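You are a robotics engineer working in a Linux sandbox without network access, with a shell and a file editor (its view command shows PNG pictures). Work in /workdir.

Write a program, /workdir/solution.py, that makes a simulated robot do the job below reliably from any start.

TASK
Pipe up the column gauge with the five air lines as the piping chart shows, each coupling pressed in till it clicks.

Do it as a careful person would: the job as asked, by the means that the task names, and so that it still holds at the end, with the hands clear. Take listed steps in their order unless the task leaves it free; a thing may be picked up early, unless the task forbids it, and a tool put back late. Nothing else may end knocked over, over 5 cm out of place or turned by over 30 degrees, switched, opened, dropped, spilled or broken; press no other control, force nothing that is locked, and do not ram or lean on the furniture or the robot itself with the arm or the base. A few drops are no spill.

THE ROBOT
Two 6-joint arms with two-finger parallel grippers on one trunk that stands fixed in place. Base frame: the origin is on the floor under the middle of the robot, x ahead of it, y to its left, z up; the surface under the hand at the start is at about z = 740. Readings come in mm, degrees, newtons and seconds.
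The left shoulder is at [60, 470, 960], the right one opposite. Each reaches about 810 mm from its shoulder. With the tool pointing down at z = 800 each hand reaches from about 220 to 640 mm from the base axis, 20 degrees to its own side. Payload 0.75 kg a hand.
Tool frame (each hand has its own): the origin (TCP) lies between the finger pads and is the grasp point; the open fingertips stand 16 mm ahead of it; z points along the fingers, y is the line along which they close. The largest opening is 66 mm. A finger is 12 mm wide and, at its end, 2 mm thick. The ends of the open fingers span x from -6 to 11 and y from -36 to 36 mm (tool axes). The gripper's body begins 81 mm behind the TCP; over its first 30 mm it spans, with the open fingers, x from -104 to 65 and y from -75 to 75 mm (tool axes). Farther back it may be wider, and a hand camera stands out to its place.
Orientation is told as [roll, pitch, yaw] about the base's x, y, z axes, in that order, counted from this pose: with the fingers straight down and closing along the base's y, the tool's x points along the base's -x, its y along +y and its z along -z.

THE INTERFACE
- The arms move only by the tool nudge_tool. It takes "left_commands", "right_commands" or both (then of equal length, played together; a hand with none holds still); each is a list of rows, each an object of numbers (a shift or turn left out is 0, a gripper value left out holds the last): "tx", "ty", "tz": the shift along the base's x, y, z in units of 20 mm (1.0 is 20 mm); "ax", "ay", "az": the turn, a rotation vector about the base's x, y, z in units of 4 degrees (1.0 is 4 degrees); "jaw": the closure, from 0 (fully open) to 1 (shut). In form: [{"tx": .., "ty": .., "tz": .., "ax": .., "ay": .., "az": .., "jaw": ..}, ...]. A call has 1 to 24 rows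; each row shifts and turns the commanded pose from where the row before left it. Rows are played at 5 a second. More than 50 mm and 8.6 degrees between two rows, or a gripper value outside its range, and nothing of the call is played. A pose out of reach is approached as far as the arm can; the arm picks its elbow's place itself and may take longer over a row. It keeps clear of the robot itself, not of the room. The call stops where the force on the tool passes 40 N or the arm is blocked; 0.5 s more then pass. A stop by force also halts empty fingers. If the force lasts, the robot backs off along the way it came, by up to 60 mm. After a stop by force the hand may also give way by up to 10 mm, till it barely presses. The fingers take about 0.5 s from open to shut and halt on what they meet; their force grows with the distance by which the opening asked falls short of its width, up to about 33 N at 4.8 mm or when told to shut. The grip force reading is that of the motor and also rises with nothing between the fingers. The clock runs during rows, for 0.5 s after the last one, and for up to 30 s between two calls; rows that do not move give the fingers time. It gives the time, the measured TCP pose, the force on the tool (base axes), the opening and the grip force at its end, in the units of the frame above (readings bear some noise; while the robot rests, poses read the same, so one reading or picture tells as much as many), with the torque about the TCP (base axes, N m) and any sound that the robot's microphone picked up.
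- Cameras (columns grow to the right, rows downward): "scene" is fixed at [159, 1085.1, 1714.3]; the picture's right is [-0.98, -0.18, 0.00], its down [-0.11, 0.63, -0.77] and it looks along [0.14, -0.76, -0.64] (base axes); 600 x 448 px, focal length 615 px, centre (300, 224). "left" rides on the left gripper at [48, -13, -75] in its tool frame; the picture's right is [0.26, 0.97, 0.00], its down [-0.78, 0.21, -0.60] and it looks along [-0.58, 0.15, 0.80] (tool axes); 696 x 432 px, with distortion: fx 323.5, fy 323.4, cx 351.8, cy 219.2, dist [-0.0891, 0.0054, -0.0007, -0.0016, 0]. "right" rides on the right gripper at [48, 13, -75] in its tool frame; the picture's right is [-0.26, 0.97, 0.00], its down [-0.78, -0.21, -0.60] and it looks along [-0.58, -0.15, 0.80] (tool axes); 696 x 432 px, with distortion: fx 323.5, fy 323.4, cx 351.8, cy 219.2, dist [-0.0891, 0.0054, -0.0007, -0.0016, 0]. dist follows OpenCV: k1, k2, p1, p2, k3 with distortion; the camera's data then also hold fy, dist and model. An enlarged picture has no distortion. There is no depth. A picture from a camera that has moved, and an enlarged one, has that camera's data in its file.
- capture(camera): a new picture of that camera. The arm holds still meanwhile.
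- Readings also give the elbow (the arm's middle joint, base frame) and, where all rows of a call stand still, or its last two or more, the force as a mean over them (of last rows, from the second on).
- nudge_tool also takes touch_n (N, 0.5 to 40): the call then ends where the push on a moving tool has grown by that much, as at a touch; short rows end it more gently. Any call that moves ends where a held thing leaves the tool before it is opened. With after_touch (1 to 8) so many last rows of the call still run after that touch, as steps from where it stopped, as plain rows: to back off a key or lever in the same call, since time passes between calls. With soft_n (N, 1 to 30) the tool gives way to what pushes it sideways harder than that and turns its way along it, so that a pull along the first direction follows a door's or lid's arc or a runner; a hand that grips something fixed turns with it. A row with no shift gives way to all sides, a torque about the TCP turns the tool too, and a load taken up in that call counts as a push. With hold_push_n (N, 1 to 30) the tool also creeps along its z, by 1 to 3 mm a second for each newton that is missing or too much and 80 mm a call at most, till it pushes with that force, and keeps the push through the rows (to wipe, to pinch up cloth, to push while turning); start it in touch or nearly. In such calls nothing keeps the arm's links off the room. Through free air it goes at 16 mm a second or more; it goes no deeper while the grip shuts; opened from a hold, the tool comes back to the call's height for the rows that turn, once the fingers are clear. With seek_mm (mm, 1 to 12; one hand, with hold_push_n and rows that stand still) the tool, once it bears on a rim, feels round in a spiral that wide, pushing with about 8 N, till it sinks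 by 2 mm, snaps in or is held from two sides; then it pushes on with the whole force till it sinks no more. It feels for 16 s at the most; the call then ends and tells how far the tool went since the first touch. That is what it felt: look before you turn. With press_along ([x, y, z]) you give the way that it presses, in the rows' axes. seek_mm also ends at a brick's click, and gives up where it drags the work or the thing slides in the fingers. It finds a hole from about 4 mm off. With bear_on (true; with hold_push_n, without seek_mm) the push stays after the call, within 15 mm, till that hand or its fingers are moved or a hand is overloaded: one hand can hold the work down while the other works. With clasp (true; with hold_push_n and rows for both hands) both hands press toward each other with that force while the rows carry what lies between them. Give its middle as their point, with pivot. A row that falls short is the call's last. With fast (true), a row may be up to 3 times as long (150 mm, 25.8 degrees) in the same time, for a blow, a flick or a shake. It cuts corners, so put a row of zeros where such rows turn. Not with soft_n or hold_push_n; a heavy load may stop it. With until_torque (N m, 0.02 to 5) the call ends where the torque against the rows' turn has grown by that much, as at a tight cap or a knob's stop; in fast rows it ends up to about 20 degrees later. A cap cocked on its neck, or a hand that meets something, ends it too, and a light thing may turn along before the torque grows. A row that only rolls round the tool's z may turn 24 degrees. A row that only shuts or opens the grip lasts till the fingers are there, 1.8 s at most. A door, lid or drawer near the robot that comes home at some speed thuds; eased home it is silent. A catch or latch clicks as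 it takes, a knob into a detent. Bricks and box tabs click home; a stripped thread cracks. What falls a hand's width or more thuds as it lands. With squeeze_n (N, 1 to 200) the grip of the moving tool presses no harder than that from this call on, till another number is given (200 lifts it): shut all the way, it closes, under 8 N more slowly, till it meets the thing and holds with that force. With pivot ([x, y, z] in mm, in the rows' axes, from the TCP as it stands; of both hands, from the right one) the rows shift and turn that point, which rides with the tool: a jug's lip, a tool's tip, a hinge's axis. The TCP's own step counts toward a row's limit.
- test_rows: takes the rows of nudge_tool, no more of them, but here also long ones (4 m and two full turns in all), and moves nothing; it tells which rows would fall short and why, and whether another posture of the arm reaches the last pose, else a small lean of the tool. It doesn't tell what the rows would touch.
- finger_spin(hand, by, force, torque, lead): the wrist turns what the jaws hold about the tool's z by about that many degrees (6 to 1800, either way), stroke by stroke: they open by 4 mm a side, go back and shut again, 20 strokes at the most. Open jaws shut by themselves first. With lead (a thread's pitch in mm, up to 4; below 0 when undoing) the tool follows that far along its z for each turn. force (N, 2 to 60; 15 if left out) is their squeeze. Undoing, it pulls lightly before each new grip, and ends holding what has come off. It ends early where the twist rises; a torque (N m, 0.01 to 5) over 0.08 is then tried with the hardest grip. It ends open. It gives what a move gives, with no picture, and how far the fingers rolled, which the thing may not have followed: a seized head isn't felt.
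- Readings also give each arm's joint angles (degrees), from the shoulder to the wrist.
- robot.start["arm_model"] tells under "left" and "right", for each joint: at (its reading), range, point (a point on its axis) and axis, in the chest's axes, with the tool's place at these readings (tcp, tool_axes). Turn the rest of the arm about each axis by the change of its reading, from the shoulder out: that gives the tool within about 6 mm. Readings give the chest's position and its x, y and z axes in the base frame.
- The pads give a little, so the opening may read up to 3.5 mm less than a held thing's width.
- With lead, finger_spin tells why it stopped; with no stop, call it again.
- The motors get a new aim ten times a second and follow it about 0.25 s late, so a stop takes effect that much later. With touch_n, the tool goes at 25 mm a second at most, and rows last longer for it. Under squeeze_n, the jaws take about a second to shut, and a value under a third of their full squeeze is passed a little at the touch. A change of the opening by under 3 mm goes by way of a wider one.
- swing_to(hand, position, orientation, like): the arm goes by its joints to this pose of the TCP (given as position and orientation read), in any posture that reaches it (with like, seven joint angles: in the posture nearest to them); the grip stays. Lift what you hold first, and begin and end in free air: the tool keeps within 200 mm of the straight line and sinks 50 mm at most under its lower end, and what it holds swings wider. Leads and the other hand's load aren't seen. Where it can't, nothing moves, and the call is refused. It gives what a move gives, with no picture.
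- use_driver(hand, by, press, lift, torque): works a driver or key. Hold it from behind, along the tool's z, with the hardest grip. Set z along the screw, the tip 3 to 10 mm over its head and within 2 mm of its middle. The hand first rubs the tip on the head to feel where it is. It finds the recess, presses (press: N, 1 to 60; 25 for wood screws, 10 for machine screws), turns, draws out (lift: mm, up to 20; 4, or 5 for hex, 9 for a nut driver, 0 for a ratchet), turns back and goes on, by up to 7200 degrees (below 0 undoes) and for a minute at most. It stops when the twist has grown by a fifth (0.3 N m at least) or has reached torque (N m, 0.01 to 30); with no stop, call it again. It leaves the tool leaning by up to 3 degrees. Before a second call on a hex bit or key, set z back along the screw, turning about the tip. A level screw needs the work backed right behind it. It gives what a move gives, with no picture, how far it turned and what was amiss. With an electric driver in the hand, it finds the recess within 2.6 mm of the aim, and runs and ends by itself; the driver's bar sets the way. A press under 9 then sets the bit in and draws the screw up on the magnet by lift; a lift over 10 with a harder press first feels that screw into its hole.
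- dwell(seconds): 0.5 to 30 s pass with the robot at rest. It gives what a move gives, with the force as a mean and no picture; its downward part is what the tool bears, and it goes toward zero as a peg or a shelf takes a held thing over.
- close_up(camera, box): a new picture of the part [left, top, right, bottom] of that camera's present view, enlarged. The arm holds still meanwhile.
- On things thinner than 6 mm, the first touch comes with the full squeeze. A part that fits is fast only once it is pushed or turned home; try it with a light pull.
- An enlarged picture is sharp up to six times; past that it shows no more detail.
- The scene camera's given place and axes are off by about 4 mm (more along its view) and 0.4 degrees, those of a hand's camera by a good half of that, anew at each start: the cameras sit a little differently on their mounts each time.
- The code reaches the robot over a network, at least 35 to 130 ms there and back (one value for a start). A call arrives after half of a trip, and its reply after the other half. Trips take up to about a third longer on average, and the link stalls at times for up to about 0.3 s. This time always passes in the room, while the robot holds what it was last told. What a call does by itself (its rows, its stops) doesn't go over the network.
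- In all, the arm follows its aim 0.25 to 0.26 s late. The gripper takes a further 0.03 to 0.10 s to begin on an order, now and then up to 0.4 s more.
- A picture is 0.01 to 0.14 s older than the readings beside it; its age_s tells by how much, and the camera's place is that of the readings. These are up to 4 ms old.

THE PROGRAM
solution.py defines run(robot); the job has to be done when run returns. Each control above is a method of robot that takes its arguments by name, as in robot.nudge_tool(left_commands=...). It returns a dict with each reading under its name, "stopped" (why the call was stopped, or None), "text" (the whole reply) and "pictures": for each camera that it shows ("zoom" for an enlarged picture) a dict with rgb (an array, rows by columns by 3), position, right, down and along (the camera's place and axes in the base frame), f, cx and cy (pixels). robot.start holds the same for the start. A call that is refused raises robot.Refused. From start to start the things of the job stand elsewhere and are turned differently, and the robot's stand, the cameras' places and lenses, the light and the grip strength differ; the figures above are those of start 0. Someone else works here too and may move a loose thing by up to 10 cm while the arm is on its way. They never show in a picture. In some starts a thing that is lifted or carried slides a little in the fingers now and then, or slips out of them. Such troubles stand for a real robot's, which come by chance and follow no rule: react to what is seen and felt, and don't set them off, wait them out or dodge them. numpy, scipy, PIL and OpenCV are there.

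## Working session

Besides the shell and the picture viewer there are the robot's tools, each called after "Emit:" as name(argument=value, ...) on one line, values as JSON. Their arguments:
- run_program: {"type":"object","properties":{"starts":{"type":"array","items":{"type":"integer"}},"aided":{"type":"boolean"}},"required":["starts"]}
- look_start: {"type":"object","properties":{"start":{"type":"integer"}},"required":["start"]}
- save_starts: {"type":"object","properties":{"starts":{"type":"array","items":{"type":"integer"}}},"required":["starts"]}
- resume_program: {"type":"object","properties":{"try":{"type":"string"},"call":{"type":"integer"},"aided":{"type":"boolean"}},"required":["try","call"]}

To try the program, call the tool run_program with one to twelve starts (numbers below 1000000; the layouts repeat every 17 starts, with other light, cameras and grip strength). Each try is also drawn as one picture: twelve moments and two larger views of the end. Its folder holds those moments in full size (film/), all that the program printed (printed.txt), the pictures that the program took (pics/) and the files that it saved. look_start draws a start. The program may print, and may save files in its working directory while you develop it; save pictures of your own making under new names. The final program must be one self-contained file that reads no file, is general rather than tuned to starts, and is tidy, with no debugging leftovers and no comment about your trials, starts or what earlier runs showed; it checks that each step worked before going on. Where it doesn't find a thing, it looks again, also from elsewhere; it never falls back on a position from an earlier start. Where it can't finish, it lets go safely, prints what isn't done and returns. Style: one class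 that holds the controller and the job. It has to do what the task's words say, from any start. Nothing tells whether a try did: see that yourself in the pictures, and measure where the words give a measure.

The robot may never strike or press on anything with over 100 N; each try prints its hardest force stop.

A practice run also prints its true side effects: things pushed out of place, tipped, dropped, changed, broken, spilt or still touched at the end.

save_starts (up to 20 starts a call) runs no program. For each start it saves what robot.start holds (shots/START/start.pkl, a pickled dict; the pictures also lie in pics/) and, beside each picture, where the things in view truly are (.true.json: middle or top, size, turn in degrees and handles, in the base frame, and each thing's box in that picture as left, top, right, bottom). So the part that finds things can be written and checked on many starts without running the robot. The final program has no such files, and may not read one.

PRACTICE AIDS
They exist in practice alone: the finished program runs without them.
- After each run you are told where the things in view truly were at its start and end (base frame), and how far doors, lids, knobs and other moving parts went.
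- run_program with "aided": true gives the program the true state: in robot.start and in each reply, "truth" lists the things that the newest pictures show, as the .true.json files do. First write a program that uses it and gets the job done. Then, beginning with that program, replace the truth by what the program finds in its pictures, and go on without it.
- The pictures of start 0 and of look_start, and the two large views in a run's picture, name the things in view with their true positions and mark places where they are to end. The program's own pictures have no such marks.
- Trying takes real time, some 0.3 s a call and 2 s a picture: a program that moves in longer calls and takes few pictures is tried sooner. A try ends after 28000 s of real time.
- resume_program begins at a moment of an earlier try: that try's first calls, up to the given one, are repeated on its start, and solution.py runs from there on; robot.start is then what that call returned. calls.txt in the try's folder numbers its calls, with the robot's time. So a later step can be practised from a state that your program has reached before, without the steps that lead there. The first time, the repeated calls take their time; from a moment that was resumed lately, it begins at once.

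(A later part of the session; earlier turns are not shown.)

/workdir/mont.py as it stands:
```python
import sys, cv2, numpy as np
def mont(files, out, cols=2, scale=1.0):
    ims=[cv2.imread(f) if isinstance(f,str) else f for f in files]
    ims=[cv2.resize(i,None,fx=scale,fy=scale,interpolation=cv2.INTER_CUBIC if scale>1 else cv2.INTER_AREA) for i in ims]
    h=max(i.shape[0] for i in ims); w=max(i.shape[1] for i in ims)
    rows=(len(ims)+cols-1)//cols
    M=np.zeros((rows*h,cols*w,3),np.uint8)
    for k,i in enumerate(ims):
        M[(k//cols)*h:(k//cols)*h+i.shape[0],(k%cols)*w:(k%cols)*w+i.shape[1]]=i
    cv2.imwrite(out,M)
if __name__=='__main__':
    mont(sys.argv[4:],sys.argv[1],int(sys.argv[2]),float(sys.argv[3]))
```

Emit:
run_program(starts=[10])

```text
start 10: the program ran to its end; ended at 3 s after 11 calls; force stops 0; side effects: none; picture: runs/002_start10/film.png
truly, at the start (base frame, mm): black air line middle [330.0, 219.0, 743.0]; black coupling middle [328.0, 390.0, 747.0], turned -1.0 degrees; black coupling middle [333.0, 47.0, 747.0], turned -2.0 degrees; blue air line middle [342.0, -240.0, 743.0]; blue coupling middle [298.0, -64.0, 747.0], turned 9.0 degrees; blue coupling middle [381.0, -417.0, 747.0], turned 8.0 degrees; yellow air line middle [452.0, -98.0, 742.0]; yellow coupling middle [493.0, 176.0, 747.0], turned -24.0 degrees; yellow coupling middle [450.0, -378.0, 747.0], turned -2.0 degrees; red air line middle [365.0, 66.0, 743.0]; red coupling middle [369.0, 277.0, 747.0], turned -1.0 degrees; red coupling middle [334.0, -141.0, 747.0], turned -18.0 degrees; green air line middle [394.0, -20.0, 745.0]; green coupling middle [445.0, 246.0, 747.0], turned -13.0 degrees; green coupling middle [320.0, -280.0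, 747.0], turned 157.0 degrees
truly, at the end (base frame, mm): black air line middle [330.0, 219.0, 743.0]; black coupling middle [328.0, 390.0, 747.0], turned -1.0 degrees; black coupling middle [333.0, 47.0, 747.0], turned -2.0 degrees; blue air line middle [342.0, -240.0, 743.0]; blue coupling middle [298.0, -64.0, 747.0], turned 9.0 degrees; blue coupling middle [381.0, -417.0, 747.0], turned 8.0 degrees; yellow air line middle [452.0, -98.0, 742.0]; yellow coupling middle [493.0, 176.0, 747.0], turned -24.0 degrees; yellow coupling middle [450.0, -378.0, 747.0], turned -2.0 degrees; red air line middle [365.0, 66.0, 743.0]; red coupling middle [369.0, 277.0, 747.0], turned -1.0 degrees; red coupling middle [334.0, -141.0, 747.0], turned -18.0 degrees; green air line middle [394.0, -20.0, 745.0]; green coupling middle [445.0, 246.0, 747.0], turned -13.0 degrees; green coupling middle [320.0, -280.0, 747.0], turned 157.0 degrees
434, 696, 3) {'position': array([ 235. ,   46. , 1100.3]), 'right': array([-0.2497,  0.9678,  0.0336]), 'down': array([0.7866, 0.1825, 0.5898]), 'along': array([ 0.5647,  0.1736, -0.8068]), 'f': 264.4, 'cx': 348.7, 'cy': 219.6, 'age_s': 0.043} 9.876035213470459
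5.70 times; it has an f, cx and cy of its own (434, 696, 3) {'position': array([ 235. ,   46. , 1100.2]), 'right': array([-0.2497,  0.9678,  0.0334]), 'down': array([0.7865, 0.1826, 0.5899]), 'along': array([ 0.5648,  0.1735, -0.8068]), 'f': 1843.0, 'cx': 310.2, 'cy': 992.4, 'age_s': 0.021} 11.206643342971802
taken (432, 696, 3) {'position': array([ 235. ,   46. , 1100.2]), 'right': array([-0.2497,  0.9678,  0.0333]), 'down': array([0.7865, 0.1826, 0.5899]), 'along': array([ 0.5648,  0.1734, -0.8068]), 'f': 323.5, 'cx': 351.8, 'cy': 219.2, 'fy': 323.4, 'dist': array([-0.0891,  0.0054, -0.0007, -0.0016,  0.    ]), 'model': 'radial', 'age_s': 0.031} 12.548187255859375
left hand would fall short: row 1, 2 (row 1: the arm is stretched; short by 267.0 mm and 0.0 degrees; no clear posture reaches the last pose from here; it does with the tool turned by [-11.0, -21.0, -18.0] degrees about the base axes) dict_keys(['stopped', 'text', 'left hand would fall short', 'pictures']) 12.956594467163086
clock: 3.3
left_position: [282.4, 60.5, 1024.4]
left_orientation: [1.7, 0.9, -0.3]
left_contact_force: [3.1, -4.8, 1.3]
left_mean force: [2.81, -5.33, 1.13]
left_ft_torque: [0.05, 0.07, 0.01]
left_grip_width: 66.0
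left_grasp_force: 0.1
left_joint angles: [61.5, 23.2, 0.0, 64.5, -0.1, 94.2, 61.1]
left_elbow: [140.8, 319.2, 1212.4]
right_position: [310.3, -168.8, 1057.5]
right_orientation: [-1.2, 1.0, 0.2]
right_contact_force: [2.9, 3.5, 1.3]
right_mean force: [2.84, 3.68, 1.35]
right_ft_torque: [-0.06, 0.06, -0.03]
right_grip_width: 65.6
right_grasp_force: 0.1
right_joint angles: [50.3, 7.3, 0.0, 81.4, 0.0, 92.9, 50.0]
right_elbow: [122.2, -394.9, 1250.4]
chest position: [-0.0, -0.1, 960.1]
chest axes: [[1.0, 0.0, 0.0], [0.0, 1.0, 0.0], [0.0, 0.0, 1.0]] dict_keys(['stopped', 'text', 'clock', 'left_position', 'left_orientation', 'left_contact_force', 'left_mean force', 'left_ft_torque', 'left_grip_width', 'left_grasp_force', 'left_joint angles', 'left_elbow', 'right_position', 'right_orientation', 'right_contact_force', 'right_mean force', 'right_ft_torque', 'right_grip_width', 'right_grasp_force', 'right_joint angles', 'right_elbow', 'chest position', 'chest axes', 'pictures']) 13.961400747299194
['Refused', 'start']
```

```bash
cd /workdir; ls -R runs | head -60; cat runs/002_start10/printed.txt | cut -c1-600; cat runs/002_start10/calls.txt | cut -c1-200
```

```text
runs:
002_start10

runs/002_start10:
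calls.txt
film
film.png
pics
printed.txt
solution.py

runs/002_start10/film:
00_0s.png
01_0s.png
02_0s.png
03_0s.png
04_0s.png
05_0s.png
06_3s.png
07_3s.png
08_3s.png
09_3s.png
10_3s.png
11_3s.png

runs/002_start10/pics:
000_left.json
000_left.png
000_right.json
000_right.png
000_scene.json
000_scene.png
001_zoom.json
001_zoom.png
002_zoom.json
002_zoom.png
003_zoom.json
003_zoom.png
004_zoom.json
004_zoom.png
005_zoom.json
005_zoom.png
007_zoom.json
007_zoom.png
008_zoom.json
008_zoom.png
009_left.json
009_left.png
1.00 times; it has an f, cx and cy of its own (448, 600, 3) {'position': array([  365.7, -1060.6,  1170.5]), 'right': array([ 0.9894, -0.1455,  0.    ]), 'down': array([-0.0402, -0.2735, -0.961 ]), 'along': array([ 0.1398,  0.9508, -0.2765]), 'f': 554.9, 'cx': 300.0, 'cy': 224.0, 'age_s': 0.035} 1.0921094417572021
3.73 times; it has an f, cx and cy of its own (448, 600, 3) {'position': array([  365.7, -1060.6,  1170.5]), 'right': array([ 0.9894, -0.1455,  0.    ]), 'down': array([-0.0402, -0.2735, -0.961 ]), 'along': array([ 0.1398,  0.9508, -0.2765]), 'f': 2071.7, 'cx': 561.3, 'cy': -283.7, 'age_s': 0.069} 1.9527831077575684
3.75 times; it has an f, cx and cy of its own (448, 600, 3) {'position': array([  365.7, -1060.6,  1170.5]), 'right': array([ 0.9894, -0.1455,  0.    ]), 'down': array([-0.0402, -0.2735, -0.961 ]), 'along': array([ 0.1398,  0.9508, -0.2765]), 'f': 2080.9, 'cx': 0.0, 'cy': -389.1, 'age_s': 0.046} 2.6660642623901367
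3.20 times; it has an f, cx and cy of its own (448, 600, 3) {'position': array([  365.7, -1060.6,  1170.5]), 'right': array([ 0.9894, -0.1455,  0.    ]), 'down': array([-0.0402, -0.2735, -0.961 ]), 'along': array([ 0.1398,  0.9508, -0.2765]), 'f': 1775.7, 'cx': 156.0, 'cy': 76.8, 'age_s': 0.09} 3.976146697998047
2.50 times; it has an f, cx and cy of its own (448, 600, 3) {'position': array([  365.7, -1060.6,  1170.5]), 'right': array([ 0.9894, -0.1455,  0.    ]), 'down': array([-0.0402, -0.2735, -0.961 ]), 'along': array([ 0.1398,  0.9508, -0.2765]), 'f': 1387.3, 'cx': 700.0, 'cy': 560.0, 'age_s': 0.067} 7.28132700920105
clock: 1.7
left_position: [282.4, 60.5, 1024.7]
left_orientation: [1.8, 0.9, -0.3]
left_contact_force: [3.0, -5.6, 1.5]
left_ft_torque: [0.05, 0.0, -0.03]
left_grip_width: 66.0
left_grasp_force: 0.0
left_joint angles: [61.5, 23.3, 0.0, 64.3, -0.1, 94.4, 61.1]
left_elbow: [142.8, 316.9, 1215.9]
right_position: [310.6, -168.6, 1057.8]
right_orientation: [-1.2, 1.0, 0.2]
right_contact_force: [3.5, 3.9, 1.3]
right_ft_torque: [-0.08, 0.04, -0.03]
right_grip_width: 65.6
right_grasp_force: 0.1
right_joint angles: [50.3, 7.3, 0.0, 81.2, 0.0, 93.0, 50.0]
right_elbow: [122.2, -394.9, 1250.4]
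left joints allow a turn about the tool's z of: [230.0, -110.0]
right joints allow a turn about the tool's z of: [120.0, -220.0]
chest position: [-0.0, -0.1, 960.1]
chest axes: [[1.0, 0.0, 0.0], [0.0, 1.0, 0.0], [0.0, 0.0, 1.0]] dict_keys(['stopped', 'text', 'clock', 'left_position', 'left_orientation', 'left_contact_force', 'left_ft_torque', 'left_grip_width', 'left_grasp_force', 'left_joint angles', 'left_elbow', 'right_position', 'right_orientation', 'right_contact_force', 'right_ft_torque', 'right_grip_width', 'right_grasp_force', 'right_joint angles', 'right_elbow', "left joints allow a turn about the tool's z of", "right joints allow a turn about the tool's z of", 'chest position', 'chest axes', 'pictures']) dict_keys([]) 8.438288450241089
0.82 times; it has an f, cx and cy of its own (434, 696, 3) {'position': array([ 235. ,   46. , 1100.3]), 'right': array([-0.2497,  0.9678,  0.0336]), 'down': array([0.7866, 0.1825, 0.5898]), 'along': array([ 0.5647,  0.1736, -0.8068]), 'f': 264.4, 'cx': 348.7, 'cy': 219.6, 'age_s': 0.043} 9.876035213470459
5.70 times; it has an f, cx and cy of its own (434, 696, 3) {'position': array([ 235. ,   46. , 1100.2]), 'right': array([-0.2497,  0.9678,  0.0334]), 'down': array([0.7865, 0.1826, 0.5899]), 'along': array([ 0.5648,  0.1735, -0.8068]), 'f': 1843.0, 'cx': 310.2, 'cy': 992.4, 'age_s': 0.021} 11.206643342971802
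taken (432, 696, 3) {'position': array([ 235. ,   46. , 1100.2]), 'right': array([-0.2497,  0.9678,  0.0333]), 'down': array([0.7865, 0.1826, 0.5899]), 'along': array([ 0.5648,  0.1734, -0.8068]), 'f': 323.5, 'cx': 351.8, 'cy': 219.2, 'fy': 323.4, 'dist': array([-0.0891,  0.0054, -0.0007, -0.0016,  0.    ]), 'model': 'radial', 'age_s': 0.031} 12.548187255859375
left hand would fall short: row 1, 2 (row 1: the arm is stretched; short by 267.0 mm and 0.0 degrees; no clear posture reaches the last pose from here; it does with the tool turned by [-11.0, -21.0, -18.0] degrees about the base axes) dict_keys(['stopped', 'text', 'left hand would fall short', 'pictures']) 12.956594467163086
clock: 3.3
left_position: [282.4, 60.5, 1024.4]
left_orientation: [1.7, 0.9, -0.3]
left_contact_force: [3.1, -4.8, 1.3]
left_mean force: [2.81, -5.33, 1.13]
left_ft_torque: [0.05, 0.07, 0.01]
left_grip_width: 66.0
left_grasp_force: 0.1
left_joint angles: [61.5, 23.2, 0.0, 64.5, -0.1, 94.2, 61.1]
left_elbow: [140.8, 319.2, 1212.4]
right_position: [310.3, -168.8, 1057.5]
right_orientation: [-1.2, 1.0, 0.2]
right_contact_force: [2.9, 3.5, 1.3]
right_mean force: [2.84, 3.68, 1.35]
right_ft_torque: [-0.06, 0.06, -0.03]
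right_grip_width: 65.6
right_grasp_force: 0.1
right_joint angles: [50.3, 7.3, 0.0, 81.4, 0.0, 92.9, 50.0]
right_elbow: [122.2, -394.9, 1250.4]
chest position: [-0.0, -0.1, 960.1]
chest axes: [[1.0, 0.0, 0.0], [0.0, 1.0, 0.0], [0.0, 0.0, 1.0]] dict_keys(['stopped', 'text', 'clock', 'left_position', 'left_orientation', 'left_contact_force', 'left_mean force', 'left_ft_torque', 'left_grip_width', 'left_grasp_force', 'left_joint angles', 'left_elbow', 'right_position', 'right_orientation', 'right_contact_force', 'right_mean force', 'right_ft_torque', 'right_grip_width', 'right_grasp_force', 'right_joint angles', 'right_elbow', 'chest position', 'chest axes', 'pictures']) 13.961400747299194
['Refused', 'start']
1 0.1 s close_up
2 0.2 s close_up
3 0.3 s close_up
4 0.4 s close_up
5 0.5 s close_up
6 1.7 s nudge_tool
7 1.8 s close_up
8 1.9 s close_up
9 2.0 s capture
10 2.2 s test_rows
11 3.3 s dwell
```

```bash
cd /workdir; python3 mont.py v/a.png 2 1.3 runs/002_start10/pics/00{2,3,4,5,7,8}_zoom.png
```

```text
(no output)
```

View /workdir/v/a.png

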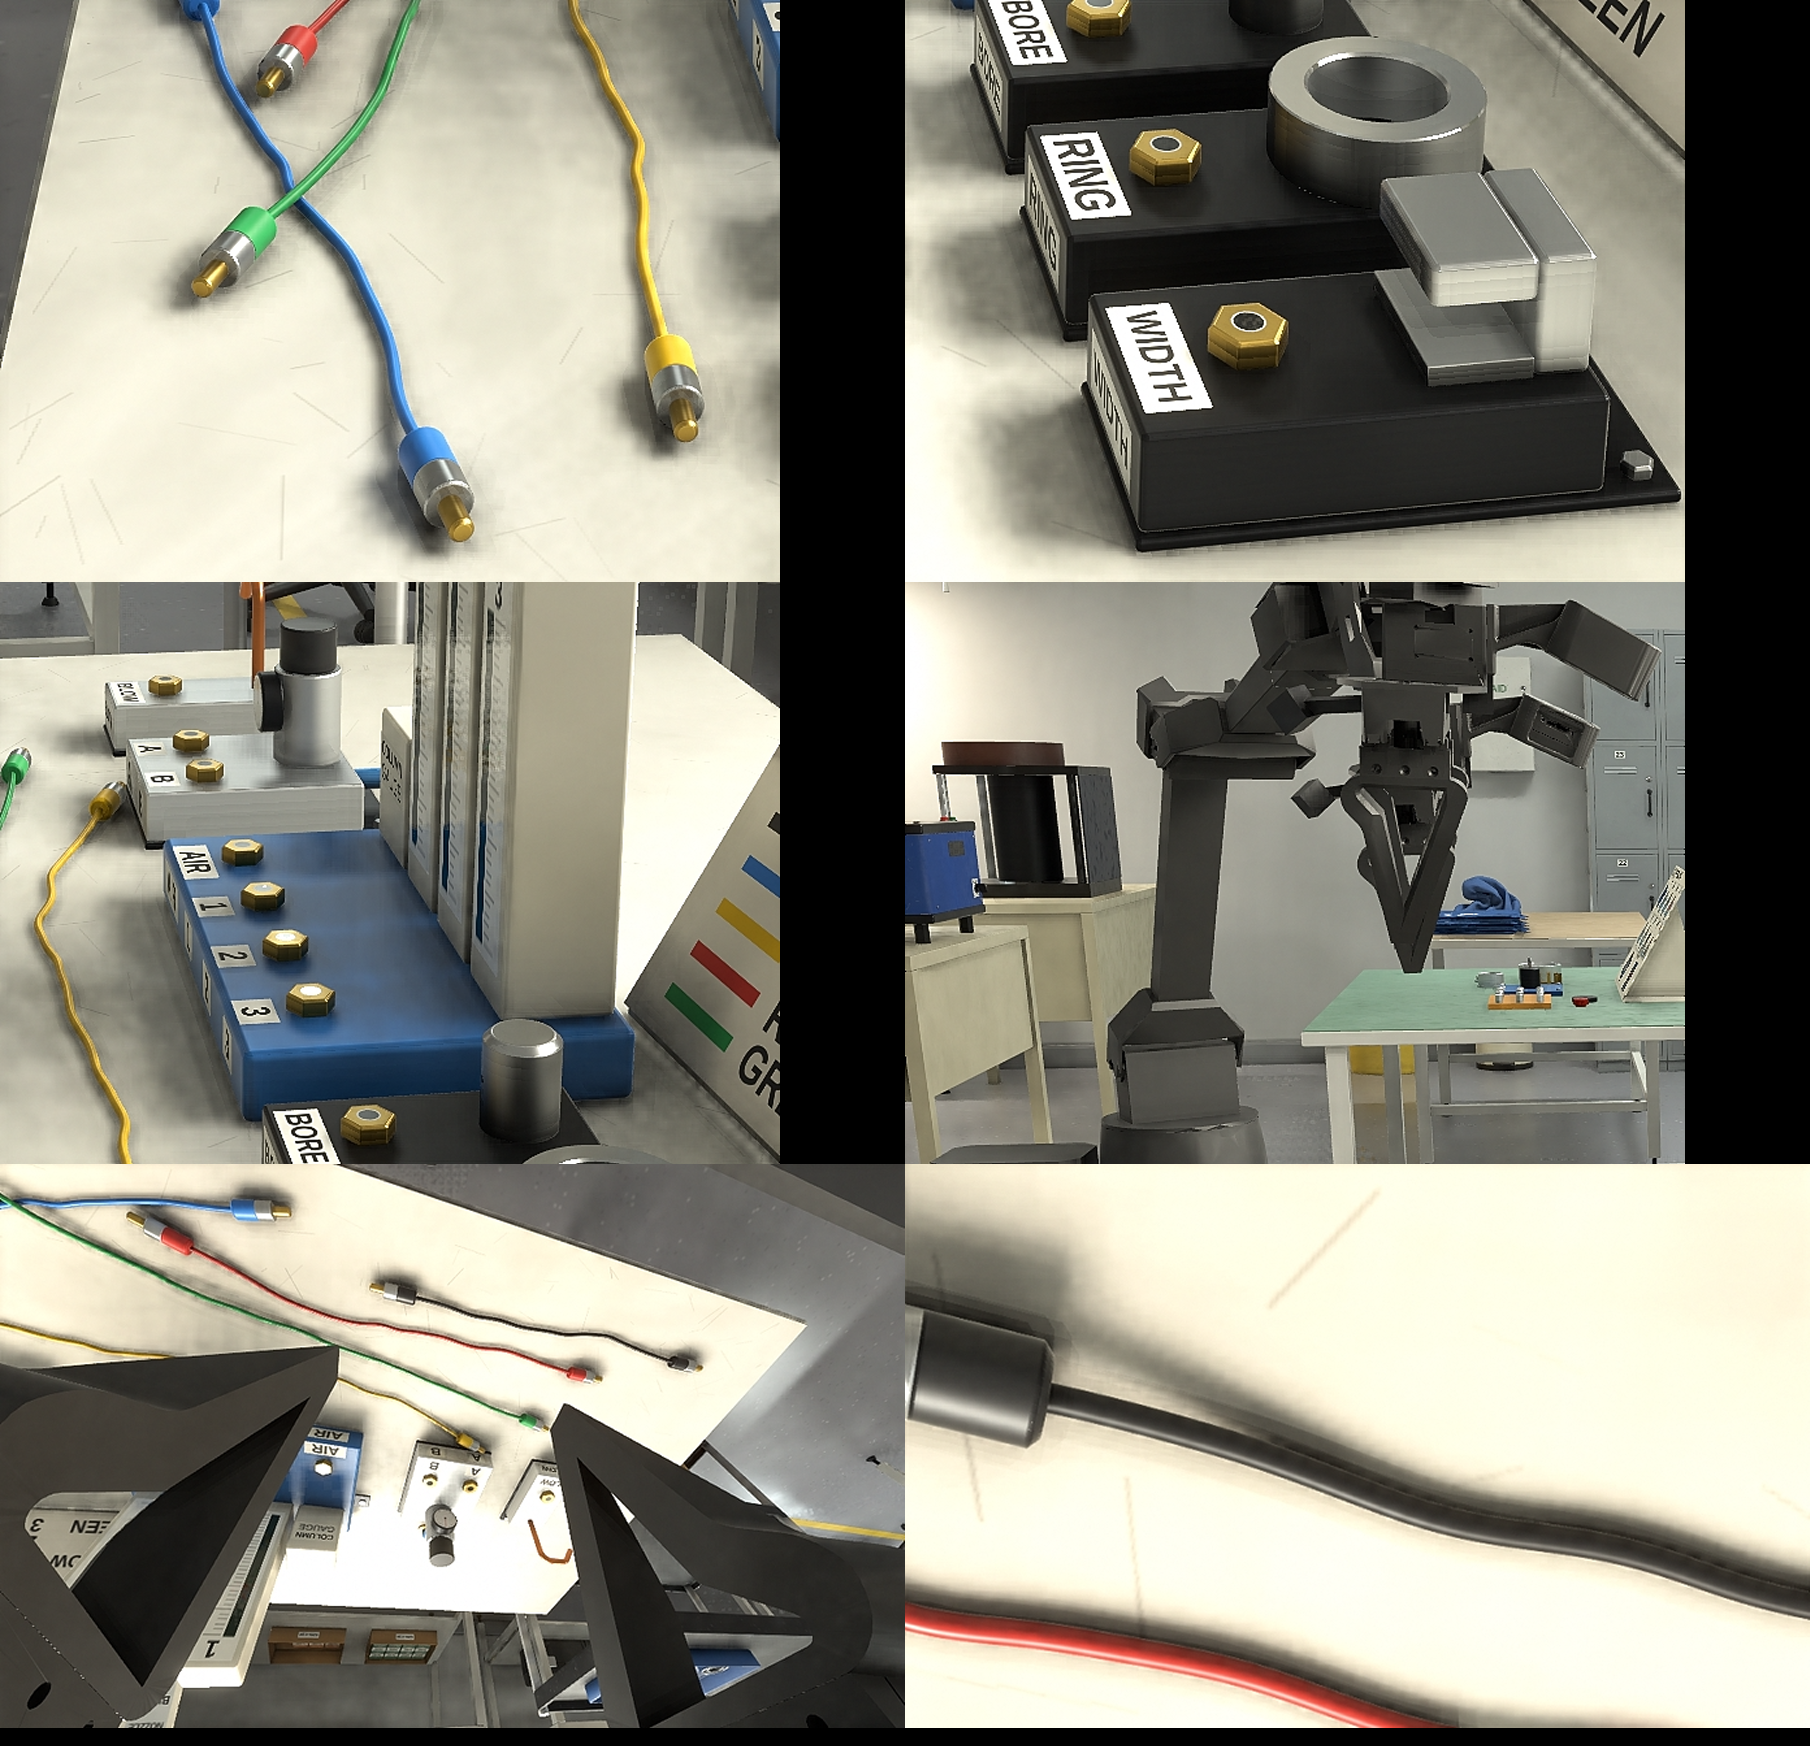

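```bash
cd /workdir; cat > cal0.py <<'E'
import json,pickle,numpy as np,cv2
from scipy.optimize import least_squares
from scipy.spatial.transform import Rotation as Rot
np.set_printoptions(precision=1,suppress=True,linewidth=150)
for s in range(17):
    S=pickle.load(open(f'shots/{s}/start.pkl','rb'))
    for c in ('scene','left','right'):
        p=S['pictures'][c]; H,W=p['rgb'].shape[:2]
        T=[t for t in json.load(open(f'shots/{s}/pics/000_{c}.true.json'))['things'] if 'coupling' in t['name']]
        T=[t for t in T if t['box'][0]>2 and t['box'][1]>2 and t['box'][2]<W-2 and t['box'][3]<H-2]
        if len(T)<3: continue
        X=np.array([t['centre'] for t in T],float); uv=np.array([[(t['box'][0]+t['box'][2])/2,(t['box'][1]+t['box'][3])/2] for t in T])
        R=np.array([p['right'],p['down'],p['along']]).T
        K=np.array([[p['f'],0,p['cx']],[0,p['f'],p['cy']],[0,0,1]])
        def res(x):
            R2=Rot.from_rotvec(np.radians(x[:3])).as_matrix()@R
            Y=(X-p['position']-x[3:])@R2
            q=cv2.projectPoints(Y,np.zeros(3),np.zeros(3),K,p.get('dist',np.zeros(5)))[0][:,0]
            return np.r_[(q-uv).ravel(),x[3:]/10]
        r0=res(np.zeros(6))[:-3].reshape(-1,2)
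        r=least_squares(res,np.zeros(6))
        print(s,c,len(T),'mean err',r0.mean(0),'fit',r.x,'rms %.2f'%np.sqrt(np.mean(r.fun[:-3]**2)))
E
python3 cal0.py
```

```text
0 scene 10 mean err [2.7 1.1] fit [-0.   0.1 -0.4  0.7  5.6  0.1] rms 0.37Traceback (most recent call last):
  File "/workdir/cal0.py", line 10, in <module>
    T=[t for t in T if t['box'][0]>2 and t['box'][1]>2 and t['box'][2]<W-2 and t['box'][3]<H-2]
                       ~^^^^^^^
KeyError: 'box'
```

```bash
cd /workdir; sed -i "s/if 'coupling' in t\['name'\]\]/if 'coupling' in t['name'] and 'box' in t]/" cal0.py; python3 cal0.py
```

```text
0 scene 10 mean err [2.7 1.1] fit [-0.   0.1 -0.4  0.7  5.6  0.1] rms 0.37
0 left 5 mean err [ 4.8 17.1] fit [ 2.8 -2.1 -3.9 -2.6 -1.3  0. ] rms 0.40
0 right 5 mean err [2.2 5.5] fit [-0.5 -1.1  2.8 -1.7 -1.4 -1.4] rms 0.32
1 scene 8 mean err [-1.7 -0.2] fit [-0.3  0.2  0.3 -2.4  9.9  3. ] rms 0.30
1 left 3 mean err [-17.  -16.6] fit [-3.2  2.  -2.  -1.2 -0.5  5.6] rms 0.17
1 right 6 mean err [-18.5  10.5] fit [-2.7 -1.  -0.5  1.6 -2.6 -2.1] rms 0.22
2 scene 7 mean err [2.5 0.7] fit [ 0.2  0.  -0.6  0.6 -7.8 -5.2] rms 0.88
2 left 6 mean err [13.8  5.9] fit [ 2.7 -0.7  0.  -3.4 -2.9 -0.3] rms 0.71
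2 right 6 mean err [-7.6 18.3] fit [-3.8 -1.5  5.4  1.6  0.4 -1.3] rms 0.36
3 scene 10 mean err [ 0.  -6.3] fit [ 0.5 -0.4  0.2  0.8 -0.7 -1. ] rms 0.30
3 left 5 mean err [3.5 8.1] fit [  0.1  -1.8   4.3  -7.  -11.4   1.9] rms 0.40
3 right 6 mean err [  4.9 -13.1] fit [ -0.2   0.4   4.5 -10.1  -3.7   2.5] rms 1.21
4 scene 10 mean err [-0.9 -1.1] fit [ 0.  -0.2  0.4  2.  -1.5  2.2] rms 0.37
4 left 9 mean err [-6.6 11.6] fit [-1.1 -2.5  2.8 -6.3 -7.1  0. ] rms 0.55
4 right 8 mean err [15.7  5.7] fit [  0.3  -3.3   2.7 -10.2   5.3  -5.4] rms 1.00
5 scene 9 mean err [1.  2.7] fit [-0.1  0.3  0.5  1.2 -1.3 -4.8] rms 0.76
5 left 7 mean err [ -3.2 -19. ] fit [ -2.1   1.5   3.3 -12.4  -1.    5.3] rms 1.89
5 right 7 mean err [  7.  -13.9] fit [ 2.   1.6 -1.9 -4.1  0.9  7.2] rms 0.58
6 scene 9 mean err [ 1.5 -0.1] fit [ 0.2 -0.5  0.1 -2.3 -8.   0.7] rms 0.42
6 left 7 mean err [-7.4 -9.4] fit [-2.2  1.9  0.7  3.4  4.1  0.5] rms 2.07
6 right 7 mean err [-5.2 -6.4] fit [ 0.7  0.8 -1.4 -2.  -5.3 -4.2] rms 0.60
7 scene 8 mean err [-3.2 -0.9] fit [ 0.3  0.1  0.2 -1.  -2.5  0.5] rms 0.32
7 left 6 mean err [ -0.9 -13.8] fit [-0.2  1.5 -1.1 -7.  -0.3 -4.2] rms 0.63
7 right 5 mean err [-9.1 11.8] fit [-2.4 -0.6  1.9 -0.1  0.3  0.8] rms 0.50
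8 scene 9 mean err [-3.8 -6.4] fit [ 0.7  0.2  0.1  3.3  0.1 -1.7] rms 0.65
8 left 9 mean err [-0.4 -8.4] fit [-0.8  1.1  1.6 -5.7 -0.   4. ] rms 1.79
8 right 8 mean err [-2.3 -8.6] fit [ 0.3  0.9 -0.6 -4.8 -0.9  1. ] rms 0.42
9 scene 10 mean err [1.7 3. ] fit [-0.1 -0.3  0.1  2.2  0.1 -6.8] rms 0.57
9 left 9 mean err [-20.9 -20.8] fit [-3.6  3.2  0.2 -2.5  2.   9.2] rms 0.36
9 right 6 mean err [-5.2 -1.8] fit [-0.5  0.3  1.5 -0.6 -5.4 -4.7] rms 0.62
10 scene 10 mean err [-0.6 -1.2] fit [ 0.1 -0.2  0.2 -0.1 -5.1  3.8] rms 0.50
10 left 6 mean err [23.4 19.4] fit [ 4.5 -3.   1.8 -4.1 -4.5 -6.7] rms 0.32
10 right 7 mean err [ 26.9 -21.4] fit [ 4.2  1.5  1.6 -7.1 -3.8  2.9] rms 0.69
11 scene 10 mean err [3.3 2.8] fit [-0.2  0.1 -0.   5.9 -3.7 -0.4] rms 0.47
11 left 8 mean err [ 1.  12.8] fit [ 1.3 -2.5 -1.4 -2.3 -1.1 -1.7] rms 1.90
11 right 7 mean err [  8.5 -10.8] fit [ 1.2  1.6  0.5 -1.1  0.4  5.4] rms 0.37
12 scene 8 mean err [ 3.1 -2.2] fit [ 0.4 -0.6  0.1 -0.3 -7.  -1.9] rms 0.57
12 left 8 mean err [ 4.5 -7.6] fit [ 1.7  1.2 -3.1 -3.1  1.   3.5] rms 1.47
12 right 5 mean err [1.5 9.9] fit [-1.  -1.4  1.5  1.4  1.2 -4. ] rms 0.26
13 scene 8 mean err [2.5 2.5] fit [-0.1 -0.7  0.4 -1.  -5.7  0.5] rms 0.35
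13 left 6 mean err [-13.2  -1.8] fit [-1.3 -0.9 -0.5 -4.9 -6.1 -1.6] rms 0.72
13 right 6 mean err [-11.5  -1.9] fit [-1.1  0.9 -2.4  1.9  1.3  0.7] rms 0.61
14 scene 8 mean err [2.6 3.9] fit [-0.2  0.1 -0.3 -2.  -8.1  6.3] rms 0.51
14 left 6 mean err [13.1 25.5] fit [ 3.1 -3.6 -0.9 -0.6  0.9 -2.5] rms 0.47
14 right 8 mean err [-9.2 30. ] fit [-2.  -5.6 -4.  -4.4 11.  -8.4] rms 0.86
15 scene 9 mean err [-1.5  1.5] fit [ 0.1  0.2  0.1  1.3 -2.3 -3.1] rms 0.39
15 left 8 mean err [-6.6  3.2] fit [ -0.8  -2.4   0.8 -15.9  -2.6   0.6] rms 0.76
15 right 6 mean err [4.7 6.8] fit [-0.8 -2.3  2.9 -6.8  0.8 -3.2] rms 0.61
16 scene 10 mean err [ 0.5 -5.5] fit [  0.5  -0.4   0.   -4.3 -10.9   5.5] rms 0.54
16 left 6 mean err [ 1.  -9.6] fit [-0.4  1.7  0.5 -2.1  0.3  7.5] rms 0.62
16 right 5 mean err [13.  -4.9] fit [ 2.2 -0.   0.4 -1.3 -1.4 -2.8] rms 0.23
```

```bash
cd /workdir; cat > base.py <<'E'
import numpy as np, cv2, pickle, time
from scipy.spatial.transform import Rotation as Rot
np.set_printoptions(precision=1,suppress=True,linewidth=170)
R0=np.diag([-1.,1,-1])
def rv(v): return Rot.from_rotvec(np.radians(v)).as_matrix()
def logr(R): return np.degrees(Rot.from_matrix(R).as_rotvec())
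def Ry(a): return rv([0,a,0])
def Rz(a): return rv([0,0,a])
def ori2R(o): return Rot.from_euler('xyz',o,degrees=True).as_matrix()@R0
def R2ori(R): return Rot.from_matrix(R@R0).as_euler('xyz',degrees=True)
SG={'left':-1,'right':1}
def shoulder(h): return np.array([60,-470.*SG[h],960])
def fk(h,q):
    s=SG[h]; B=Rz(s*q[0])
    w=shoulder(h)+B@(Ry(q[1])@[60,0,300]+Ry(q[1]+q[3])@[0,0,300])
    R=B@Ry(q[1]+q[3])@Rz(s*q[4])@Ry(q[5])@Rz(s*q[6])
    return w+199.7*R[:,2],R
LO=np.array([-175,-104,0,2,-175,-105,-175.]);HI=np.array([175,70,0,178,175,126,175.])
def ik(h,p,R):
    s=SG[h]; w=p-199.7*R[:,2]-shoulder(h)
    az=np.degrees(np.arctan2(w[1],w[0])); r=np.hypot(w[0],w[1]); d=np.hypot(r,w[2]); L1=np.hypot(60,300); L2=300
    if d>L1+L2-1: return []
    el=np.degrees(np.arctan2(r,w[2]))
    q2=el-np.degrees(np.arccos((L1**2+d*d-L2**2)/(2*L1*d)))-11.31
    f=el+np.degrees(np.arccos((L2**2+d*d-L1**2)/(2*L2*d)))
    M=(Rz(az)@Ry(f)).T@R
    out=[]
    for sg in (1,-1):
        b=sg*np.degrees(np.arccos(np.clip(M[2,2],-1,1)))
        a=np.degrees(np.arctan2(sg*M[1,2],sg*M[0,2])); c=np.degrees(np.arctan2(sg*M[2,1],-sg*M[2,0]))
        q=np.array([s*az,q2,0,f-q2,s*a,b,s*c])
        if np.all(q>=LO) and np.all(q<=HI): out.append(q)
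    return out
def Rpick(yaw,lean):
    a=np.array([np.cos(np.radians(yaw)),np.sin(np.radians(yaw)),0]); l=np.radians(lean)
    z=np.sin(l)*a+np.cos(l)*np.array([0,0,-1.]); x=np.cos(l)*a+np.sin(l)*np.array([0,0,1.])
    return np.array([x,np.cross(z,x),z]).T
def Rins(az,theta):
    return Rz(az)@Ry(-theta)@R0
class Dev:
    def __init__(s,robot):
        s.r=robot; s.last=robot.start; s.log=[('start',{},robot.start)]
        s.cmd={h:s.pose(h) for h in SG}
    def call(s,name,**k):
        r=getattr(s.r,name)(**k)
        if 'left_position' in r: s.last=r
        s.log.append((name,k,r)); return r
    def save(s,n='log.pkl'): pickle.dump(s.log,open(n,'wb'))
    def pose(s,h): return np.array(s.last[h+'_position'],float),ori2R(s.last[h+'_orientation'])
    def q(s,h): return np.array(s.last[h+'_joint angles'],float)
    def rows(s,h,poses,jaw=None,**k):
        p,R=s.cmd[h]; rows=[]
        for p2,R2 in poses:
            t=(p2-p)/20; a=logr(R2@R.T)/4
            row=dict(tx=float(t[0]),ty=float(t[1]),tz=float(t[2]),ax=float(a[0]),ay=float(a[1]),az=float(a[2]))
            if jaw is not None: row['jaw']=jaw
            rows.append(row); p,R=p2,R2
        for i in range(0,len(rows),24):
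            r=s.call('nudge_tool',**{h+'_commands':rows[i:i+24]},**k)
            if r['stopped']:
                print('STOP',r['stopped']); s.cmd[h]=s.pose(h); return r
        s.cmd[h]=(p,R); return r
    def line(s,h,p2,R2=None,step=30,astep=7,hold=0,**k):
        p,R=s.cmd[h]; p2=np.array(p2,float)
        if R2 is None: R2=R
        a=logr(R2@R.T); n=int(max(1,np.ceil(np.linalg.norm(p2-p)/step),np.ceil(np.linalg.norm(a)/astep)))
        return s.rows(h,[(p+(p2-p)*i/n,rv(a*i/n)@R) for i in range(1,n+1)]+[(p2,R2)]*hold,**k)
    def rel(s,h,d,**k): return s.line(h,s.cmd[h][0]+d,**k)
    def err(s,h):
        p,R=s.pose(h); return np.r_[p-s.cmd[h][0],logr(R@s.cmd[h][1].T)]
    def show(s,h,tag=''):
        print(tag,'p',s.pose(h)[0],'err',s.err(h),'q',s.q(h),'F',s.last[h+'_contact_force'],'w',s.last[h+'_grip_width'],flush=True)
    def cap(s,c): return s.call('capture',camera=c)
    def zoom(s,c,box): return s.call('close_up',camera=c,box=[float(b) for b in box])
    def zoom_at(s,c,X,half):
        if c=='scene': p=s.r.start['pictures']['scene']; pos=p['position']; R=np.array([p['right'],p['down'],p['along']]).T
        else:
            p=s.r.start['pictures'][c]; P0=np.array(s.r.start[c+'_position']); Rs=ori2R(s.r.start[c+'_orientation'])
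            P,Rn=s.pose(c); pos=P+Rn@Rs.T@(p['position']-P0); R=Rn@Rs.T@np.array([p['right'],p['down'],p['along']]).T
        Y=(np.array(X)-pos)@R; H,W=p['rgb'].shape[:2]
        u=p['cx']+p['f']*Y[0]/Y[2]; v=p['cy']+p['f']*Y[1]/Y[2]; w=min(p['f']*half/Y[2],W/2); hh=w*H/W
        u=np.clip(u,w,W-w); v=np.clip(v,hh,H-hh)
        return s.zoom(c,[u-w,v-hh,u+w,v+hh])
def truth(r,name): return [t for t in r.get('truth',[]) if t['name']==name]
E
cat > e1.py <<'E'
def run(robot):
    d=Dev(robot); h='left'
    print(type(robot.start.get('truth')), str(robot.start.get('truth'))[:600])
    print(fk(h,d.q(h)),d.pose(h))
    try:
        d.line('right',[300,-350,1050]); d.show('right')
        for X in ([560,330,770],[560,50,770],[560,-250,770]): d.zoom_at('scene',X,160)
        for p,yaw,lean in (([400,300,1000],90,33),([400,100,1000],90,33),([400,300,900],90,33),([400,300,1000],180,33),([400,100,1000],180,33),([400,300,1000],180,0),([400,300,1000],-90,33),([400,0,1000],-90,33),([400,100,900],-90,33)):
            R=Rpick(yaw,lean); print(ik(h,np.array(p,float),R))
            d.line(h,p,R); d.show(h); r=d.cap(h)
        d.call('dwell',seconds=1); d.show(h,'dwell')
        for ax in range(3):
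            for sg in (1,-1):
                for i in range(5):
                    d.rel(h,np.eye(3)[ax]*sg*2); d.show(h,f'{ax} {sg}')
    finally: d.save()
E
cat base.py e1.py > solution.py
```

```text
(no output)
```

Emit:
run_program(starts=[4], aided=true)

```text
start 4: the program ran to its end; ended at 52 s after 53 calls; force stops 0; side effects: none; picture: runs/003_start4/film.png
truly, at the start (base frame, mm): black air line middle [385.0, 362.0, 743.0]; black coupling middle [408.0, 532.0, 747.0], turned -10.0 degrees; black coupling middle [363.0, 192.0, 747.0], turned -10.0 degrees; blue air line middle [409.0, -147.0, 743.0]; blue coupling middle [382.0, 33.0, 747.0], turned 2.0 degrees; blue coupling middle [431.0, -327.0, 747.0], turned -1.0 degrees; yellow air line middle [497.0, 90.0, 742.0]; yellow coupling middle [507.0, 372.0, 747.0], turned -5.0 degrees; yellow coupling middle [488.0, -191.0, 747.0], turned -4.0 degrees; red air line middle [414.0, 46.0, 743.0]; red coupling middle [418.0, 256.0, 747.0], turned -8.0 degrees; red coupling middle [382.0, -159.0, 747.0], turned -108.0 degrees; green air line middle [447.0, 51.0, 742.0]; green coupling middle [464.0, 322.0, 747.0], turned -4.0 degrees; green coupling middle [430.0, -220.0, 747.0], turned -3.0 degrees
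truly, at the end (base frame, mm): black air line middle [385.0, 362.0, 743.0]; black coupling middle [363.0, 192.0, 747.0], turned -10.0 degrees; blue air line middle [409.0, -147.0, 743.0]; blue coupling middle [382.0, 33.0, 747.0], turned 2.0 degrees; blue coupling middle [431.0, -327.0, 747.0], turned -1.0 degrees; yellow air line middle [497.0, 90.0, 742.0]; yellow coupling middle [507.0, 372.0, 747.0], turned -5.0 degrees; yellow coupling middle [488.0, -191.0, 747.0], turned -4.0 degrees; red air line middle [414.0, 46.0, 743.0]; red coupling middle [418.0, 256.0, 747.0], turned -8.0 degrees; red coupling middle [382.0, -159.0, 747.0], turned -108.0 degrees; green air line middle [447.0, 51.0, 742.0]; green coupling middle [464.0, 322.0, 747.0], turned -4.0 degrees; green coupling middle [430.0, -220.0, 747.0], turned -3.0 degrees
 46.1 100. ] F [2.5, -2.3, -0.7] w 66.2
1 1 p [397.2 142.6 891.6] err [-2.8 36.6 -8.4  1.7  0.8 -0.1] q [ 33.3  19.    0.  103.7  37.8  46.1  99.4] F [3.8, -1.3, -1.2] w 66.2
1 1 p [396.3 143.5 891.9] err [-3.7 35.5 -8.1  1.7  0.8 -0.1] q [ 33.3  18.9   0.  103.9  37.8  46.1  99.2] F [3.8, -2.7, -0.5] w 66.2
1 1 p [397.4 146.9 892.1] err [-2.6 36.9 -7.9  1.7  0.7  0.1] q [ 32.9  18.6   0.  104.2  37.9  46.1  98.9] F [3.0, -3.4, -1.0] w 66.2
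1 -1 p [397.3 146.9 892.2] err [-2.7 38.9 -7.8  1.6  0.7  0.1] q [ 32.8  18.6   0.  104.3  37.9  46.1  98.9] F [2.1, -0.5, -1.5] w 66.2
1 -1 p [396.3 145.5 892.4] err [-3.7 39.5 -7.6  1.6  0.8  0. ] q [ 33.1  18.5   0.  104.3  37.9  46.1  99. ] F [1.0, -0.6, -1.1] w 66.2
1 -1 p [395.  144.  892.5] err [-5.  40.  -7.5  1.6  0.9  0.1] q [ 33.3  18.5   0.  104.3  37.9  46.1  99.3] F [-0.6, 0.2, -0.6] w 66.2
1 -1 p [393.6 142.3 892.5] err [-6.4 40.3 -7.5  1.7  0.9  0. ] q [ 33.6  18.5   0.  104.3  37.9  46.   99.7] F [-1.5, 0.7, -1.0] w 66.2
1 -1 p [395.1 140.9 894.5] err [-4.9 40.9 -5.5  1.5  0.8  0. ] q [ 33.7  18.5   0.  103.9  37.7  46.  100. ] F [-1.3, 1.5, -1.6] w 66.2
2 1 p [395.1 140.4 894.7] err [-4.9 40.4 -7.3  1.6  0.7  0.2] q [ 33.8  18.5   0.  103.8  37.5  46.  100.3] F [-1.8, 1.3, -1.0] w 66.2
2 1 p [394.7 140.8 894.8] err [-5.3 40.8 -9.2  1.8  0.9  0.2] q [ 33.8  18.5   0.  103.7  37.3  46.2 100.6] F [-0.5, 0.9, -2.7] w 66.2
2 1 p [394.3 140.5 895.1] err [ -5.7  40.5 -10.9   1.8   0.9   0.1] q [ 33.9  18.5   0.  103.7  37.2  46.2 100.7] F [0.2, 0.9, -1.8] w 66.2
2 1 p [393.7 140.5 895.3] err [ -6.3  40.5 -12.7   2.    1.1   0.2] q [ 33.9  18.5   0.  103.6  37.   46.5 101.1] F [-0.7, 1.3, -2.1] w 66.2
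2 1 p [393.5 140.5 896.2] err [ -6.5  40.5 -13.8   2.    1.2   0.1] q [ 33.9  18.5   0.  103.4  36.9  46.8 101.2] F [0.2, 0.0, -2.9] w 66.2
2 -1 p [394.  140.1 897. ] err [ -6.   40.1 -11.    2.    1.2   0.1] q [ 33.9  18.4   0.  103.3  36.8  46.9 101.3] F [0.5, -0.3, -1.3] w 66.2
2 -1 p [394.3 139.9 897.3] err [-5.7 39.9 -8.7  1.9  1.1  0.1] q [ 33.9  18.4   0.  103.3  36.9  46.8 101.3] F [0.8, -0.8, -0.9] w 66.2
2 -1 p [395.8 139.2 897.9] err [-4.2 39.2 -6.1  1.7  0.7  0.1] q [ 33.9  18.4   0.  103.2  37.1  46.4 100.9] F [1.3, -0.1, -1.4] w 66.2
2 -1 p [396.3 138.7 898.3] err [-3.7 38.7 -3.7  1.5  0.4  0.1] q [ 33.9  18.4   0.  103.3  37.3  46.2 100.7] F [0.9, -0.2, 0.1] w 66.2
2 -1 p [397.4 138.  898.8] err [-2.6 38.  -1.2  1.2  0.1  0.2] q [ 33.9  18.4   0.  103.3  37.5  45.8 100.4] F [1.8, -1.0, 0.5] w 66.2
```

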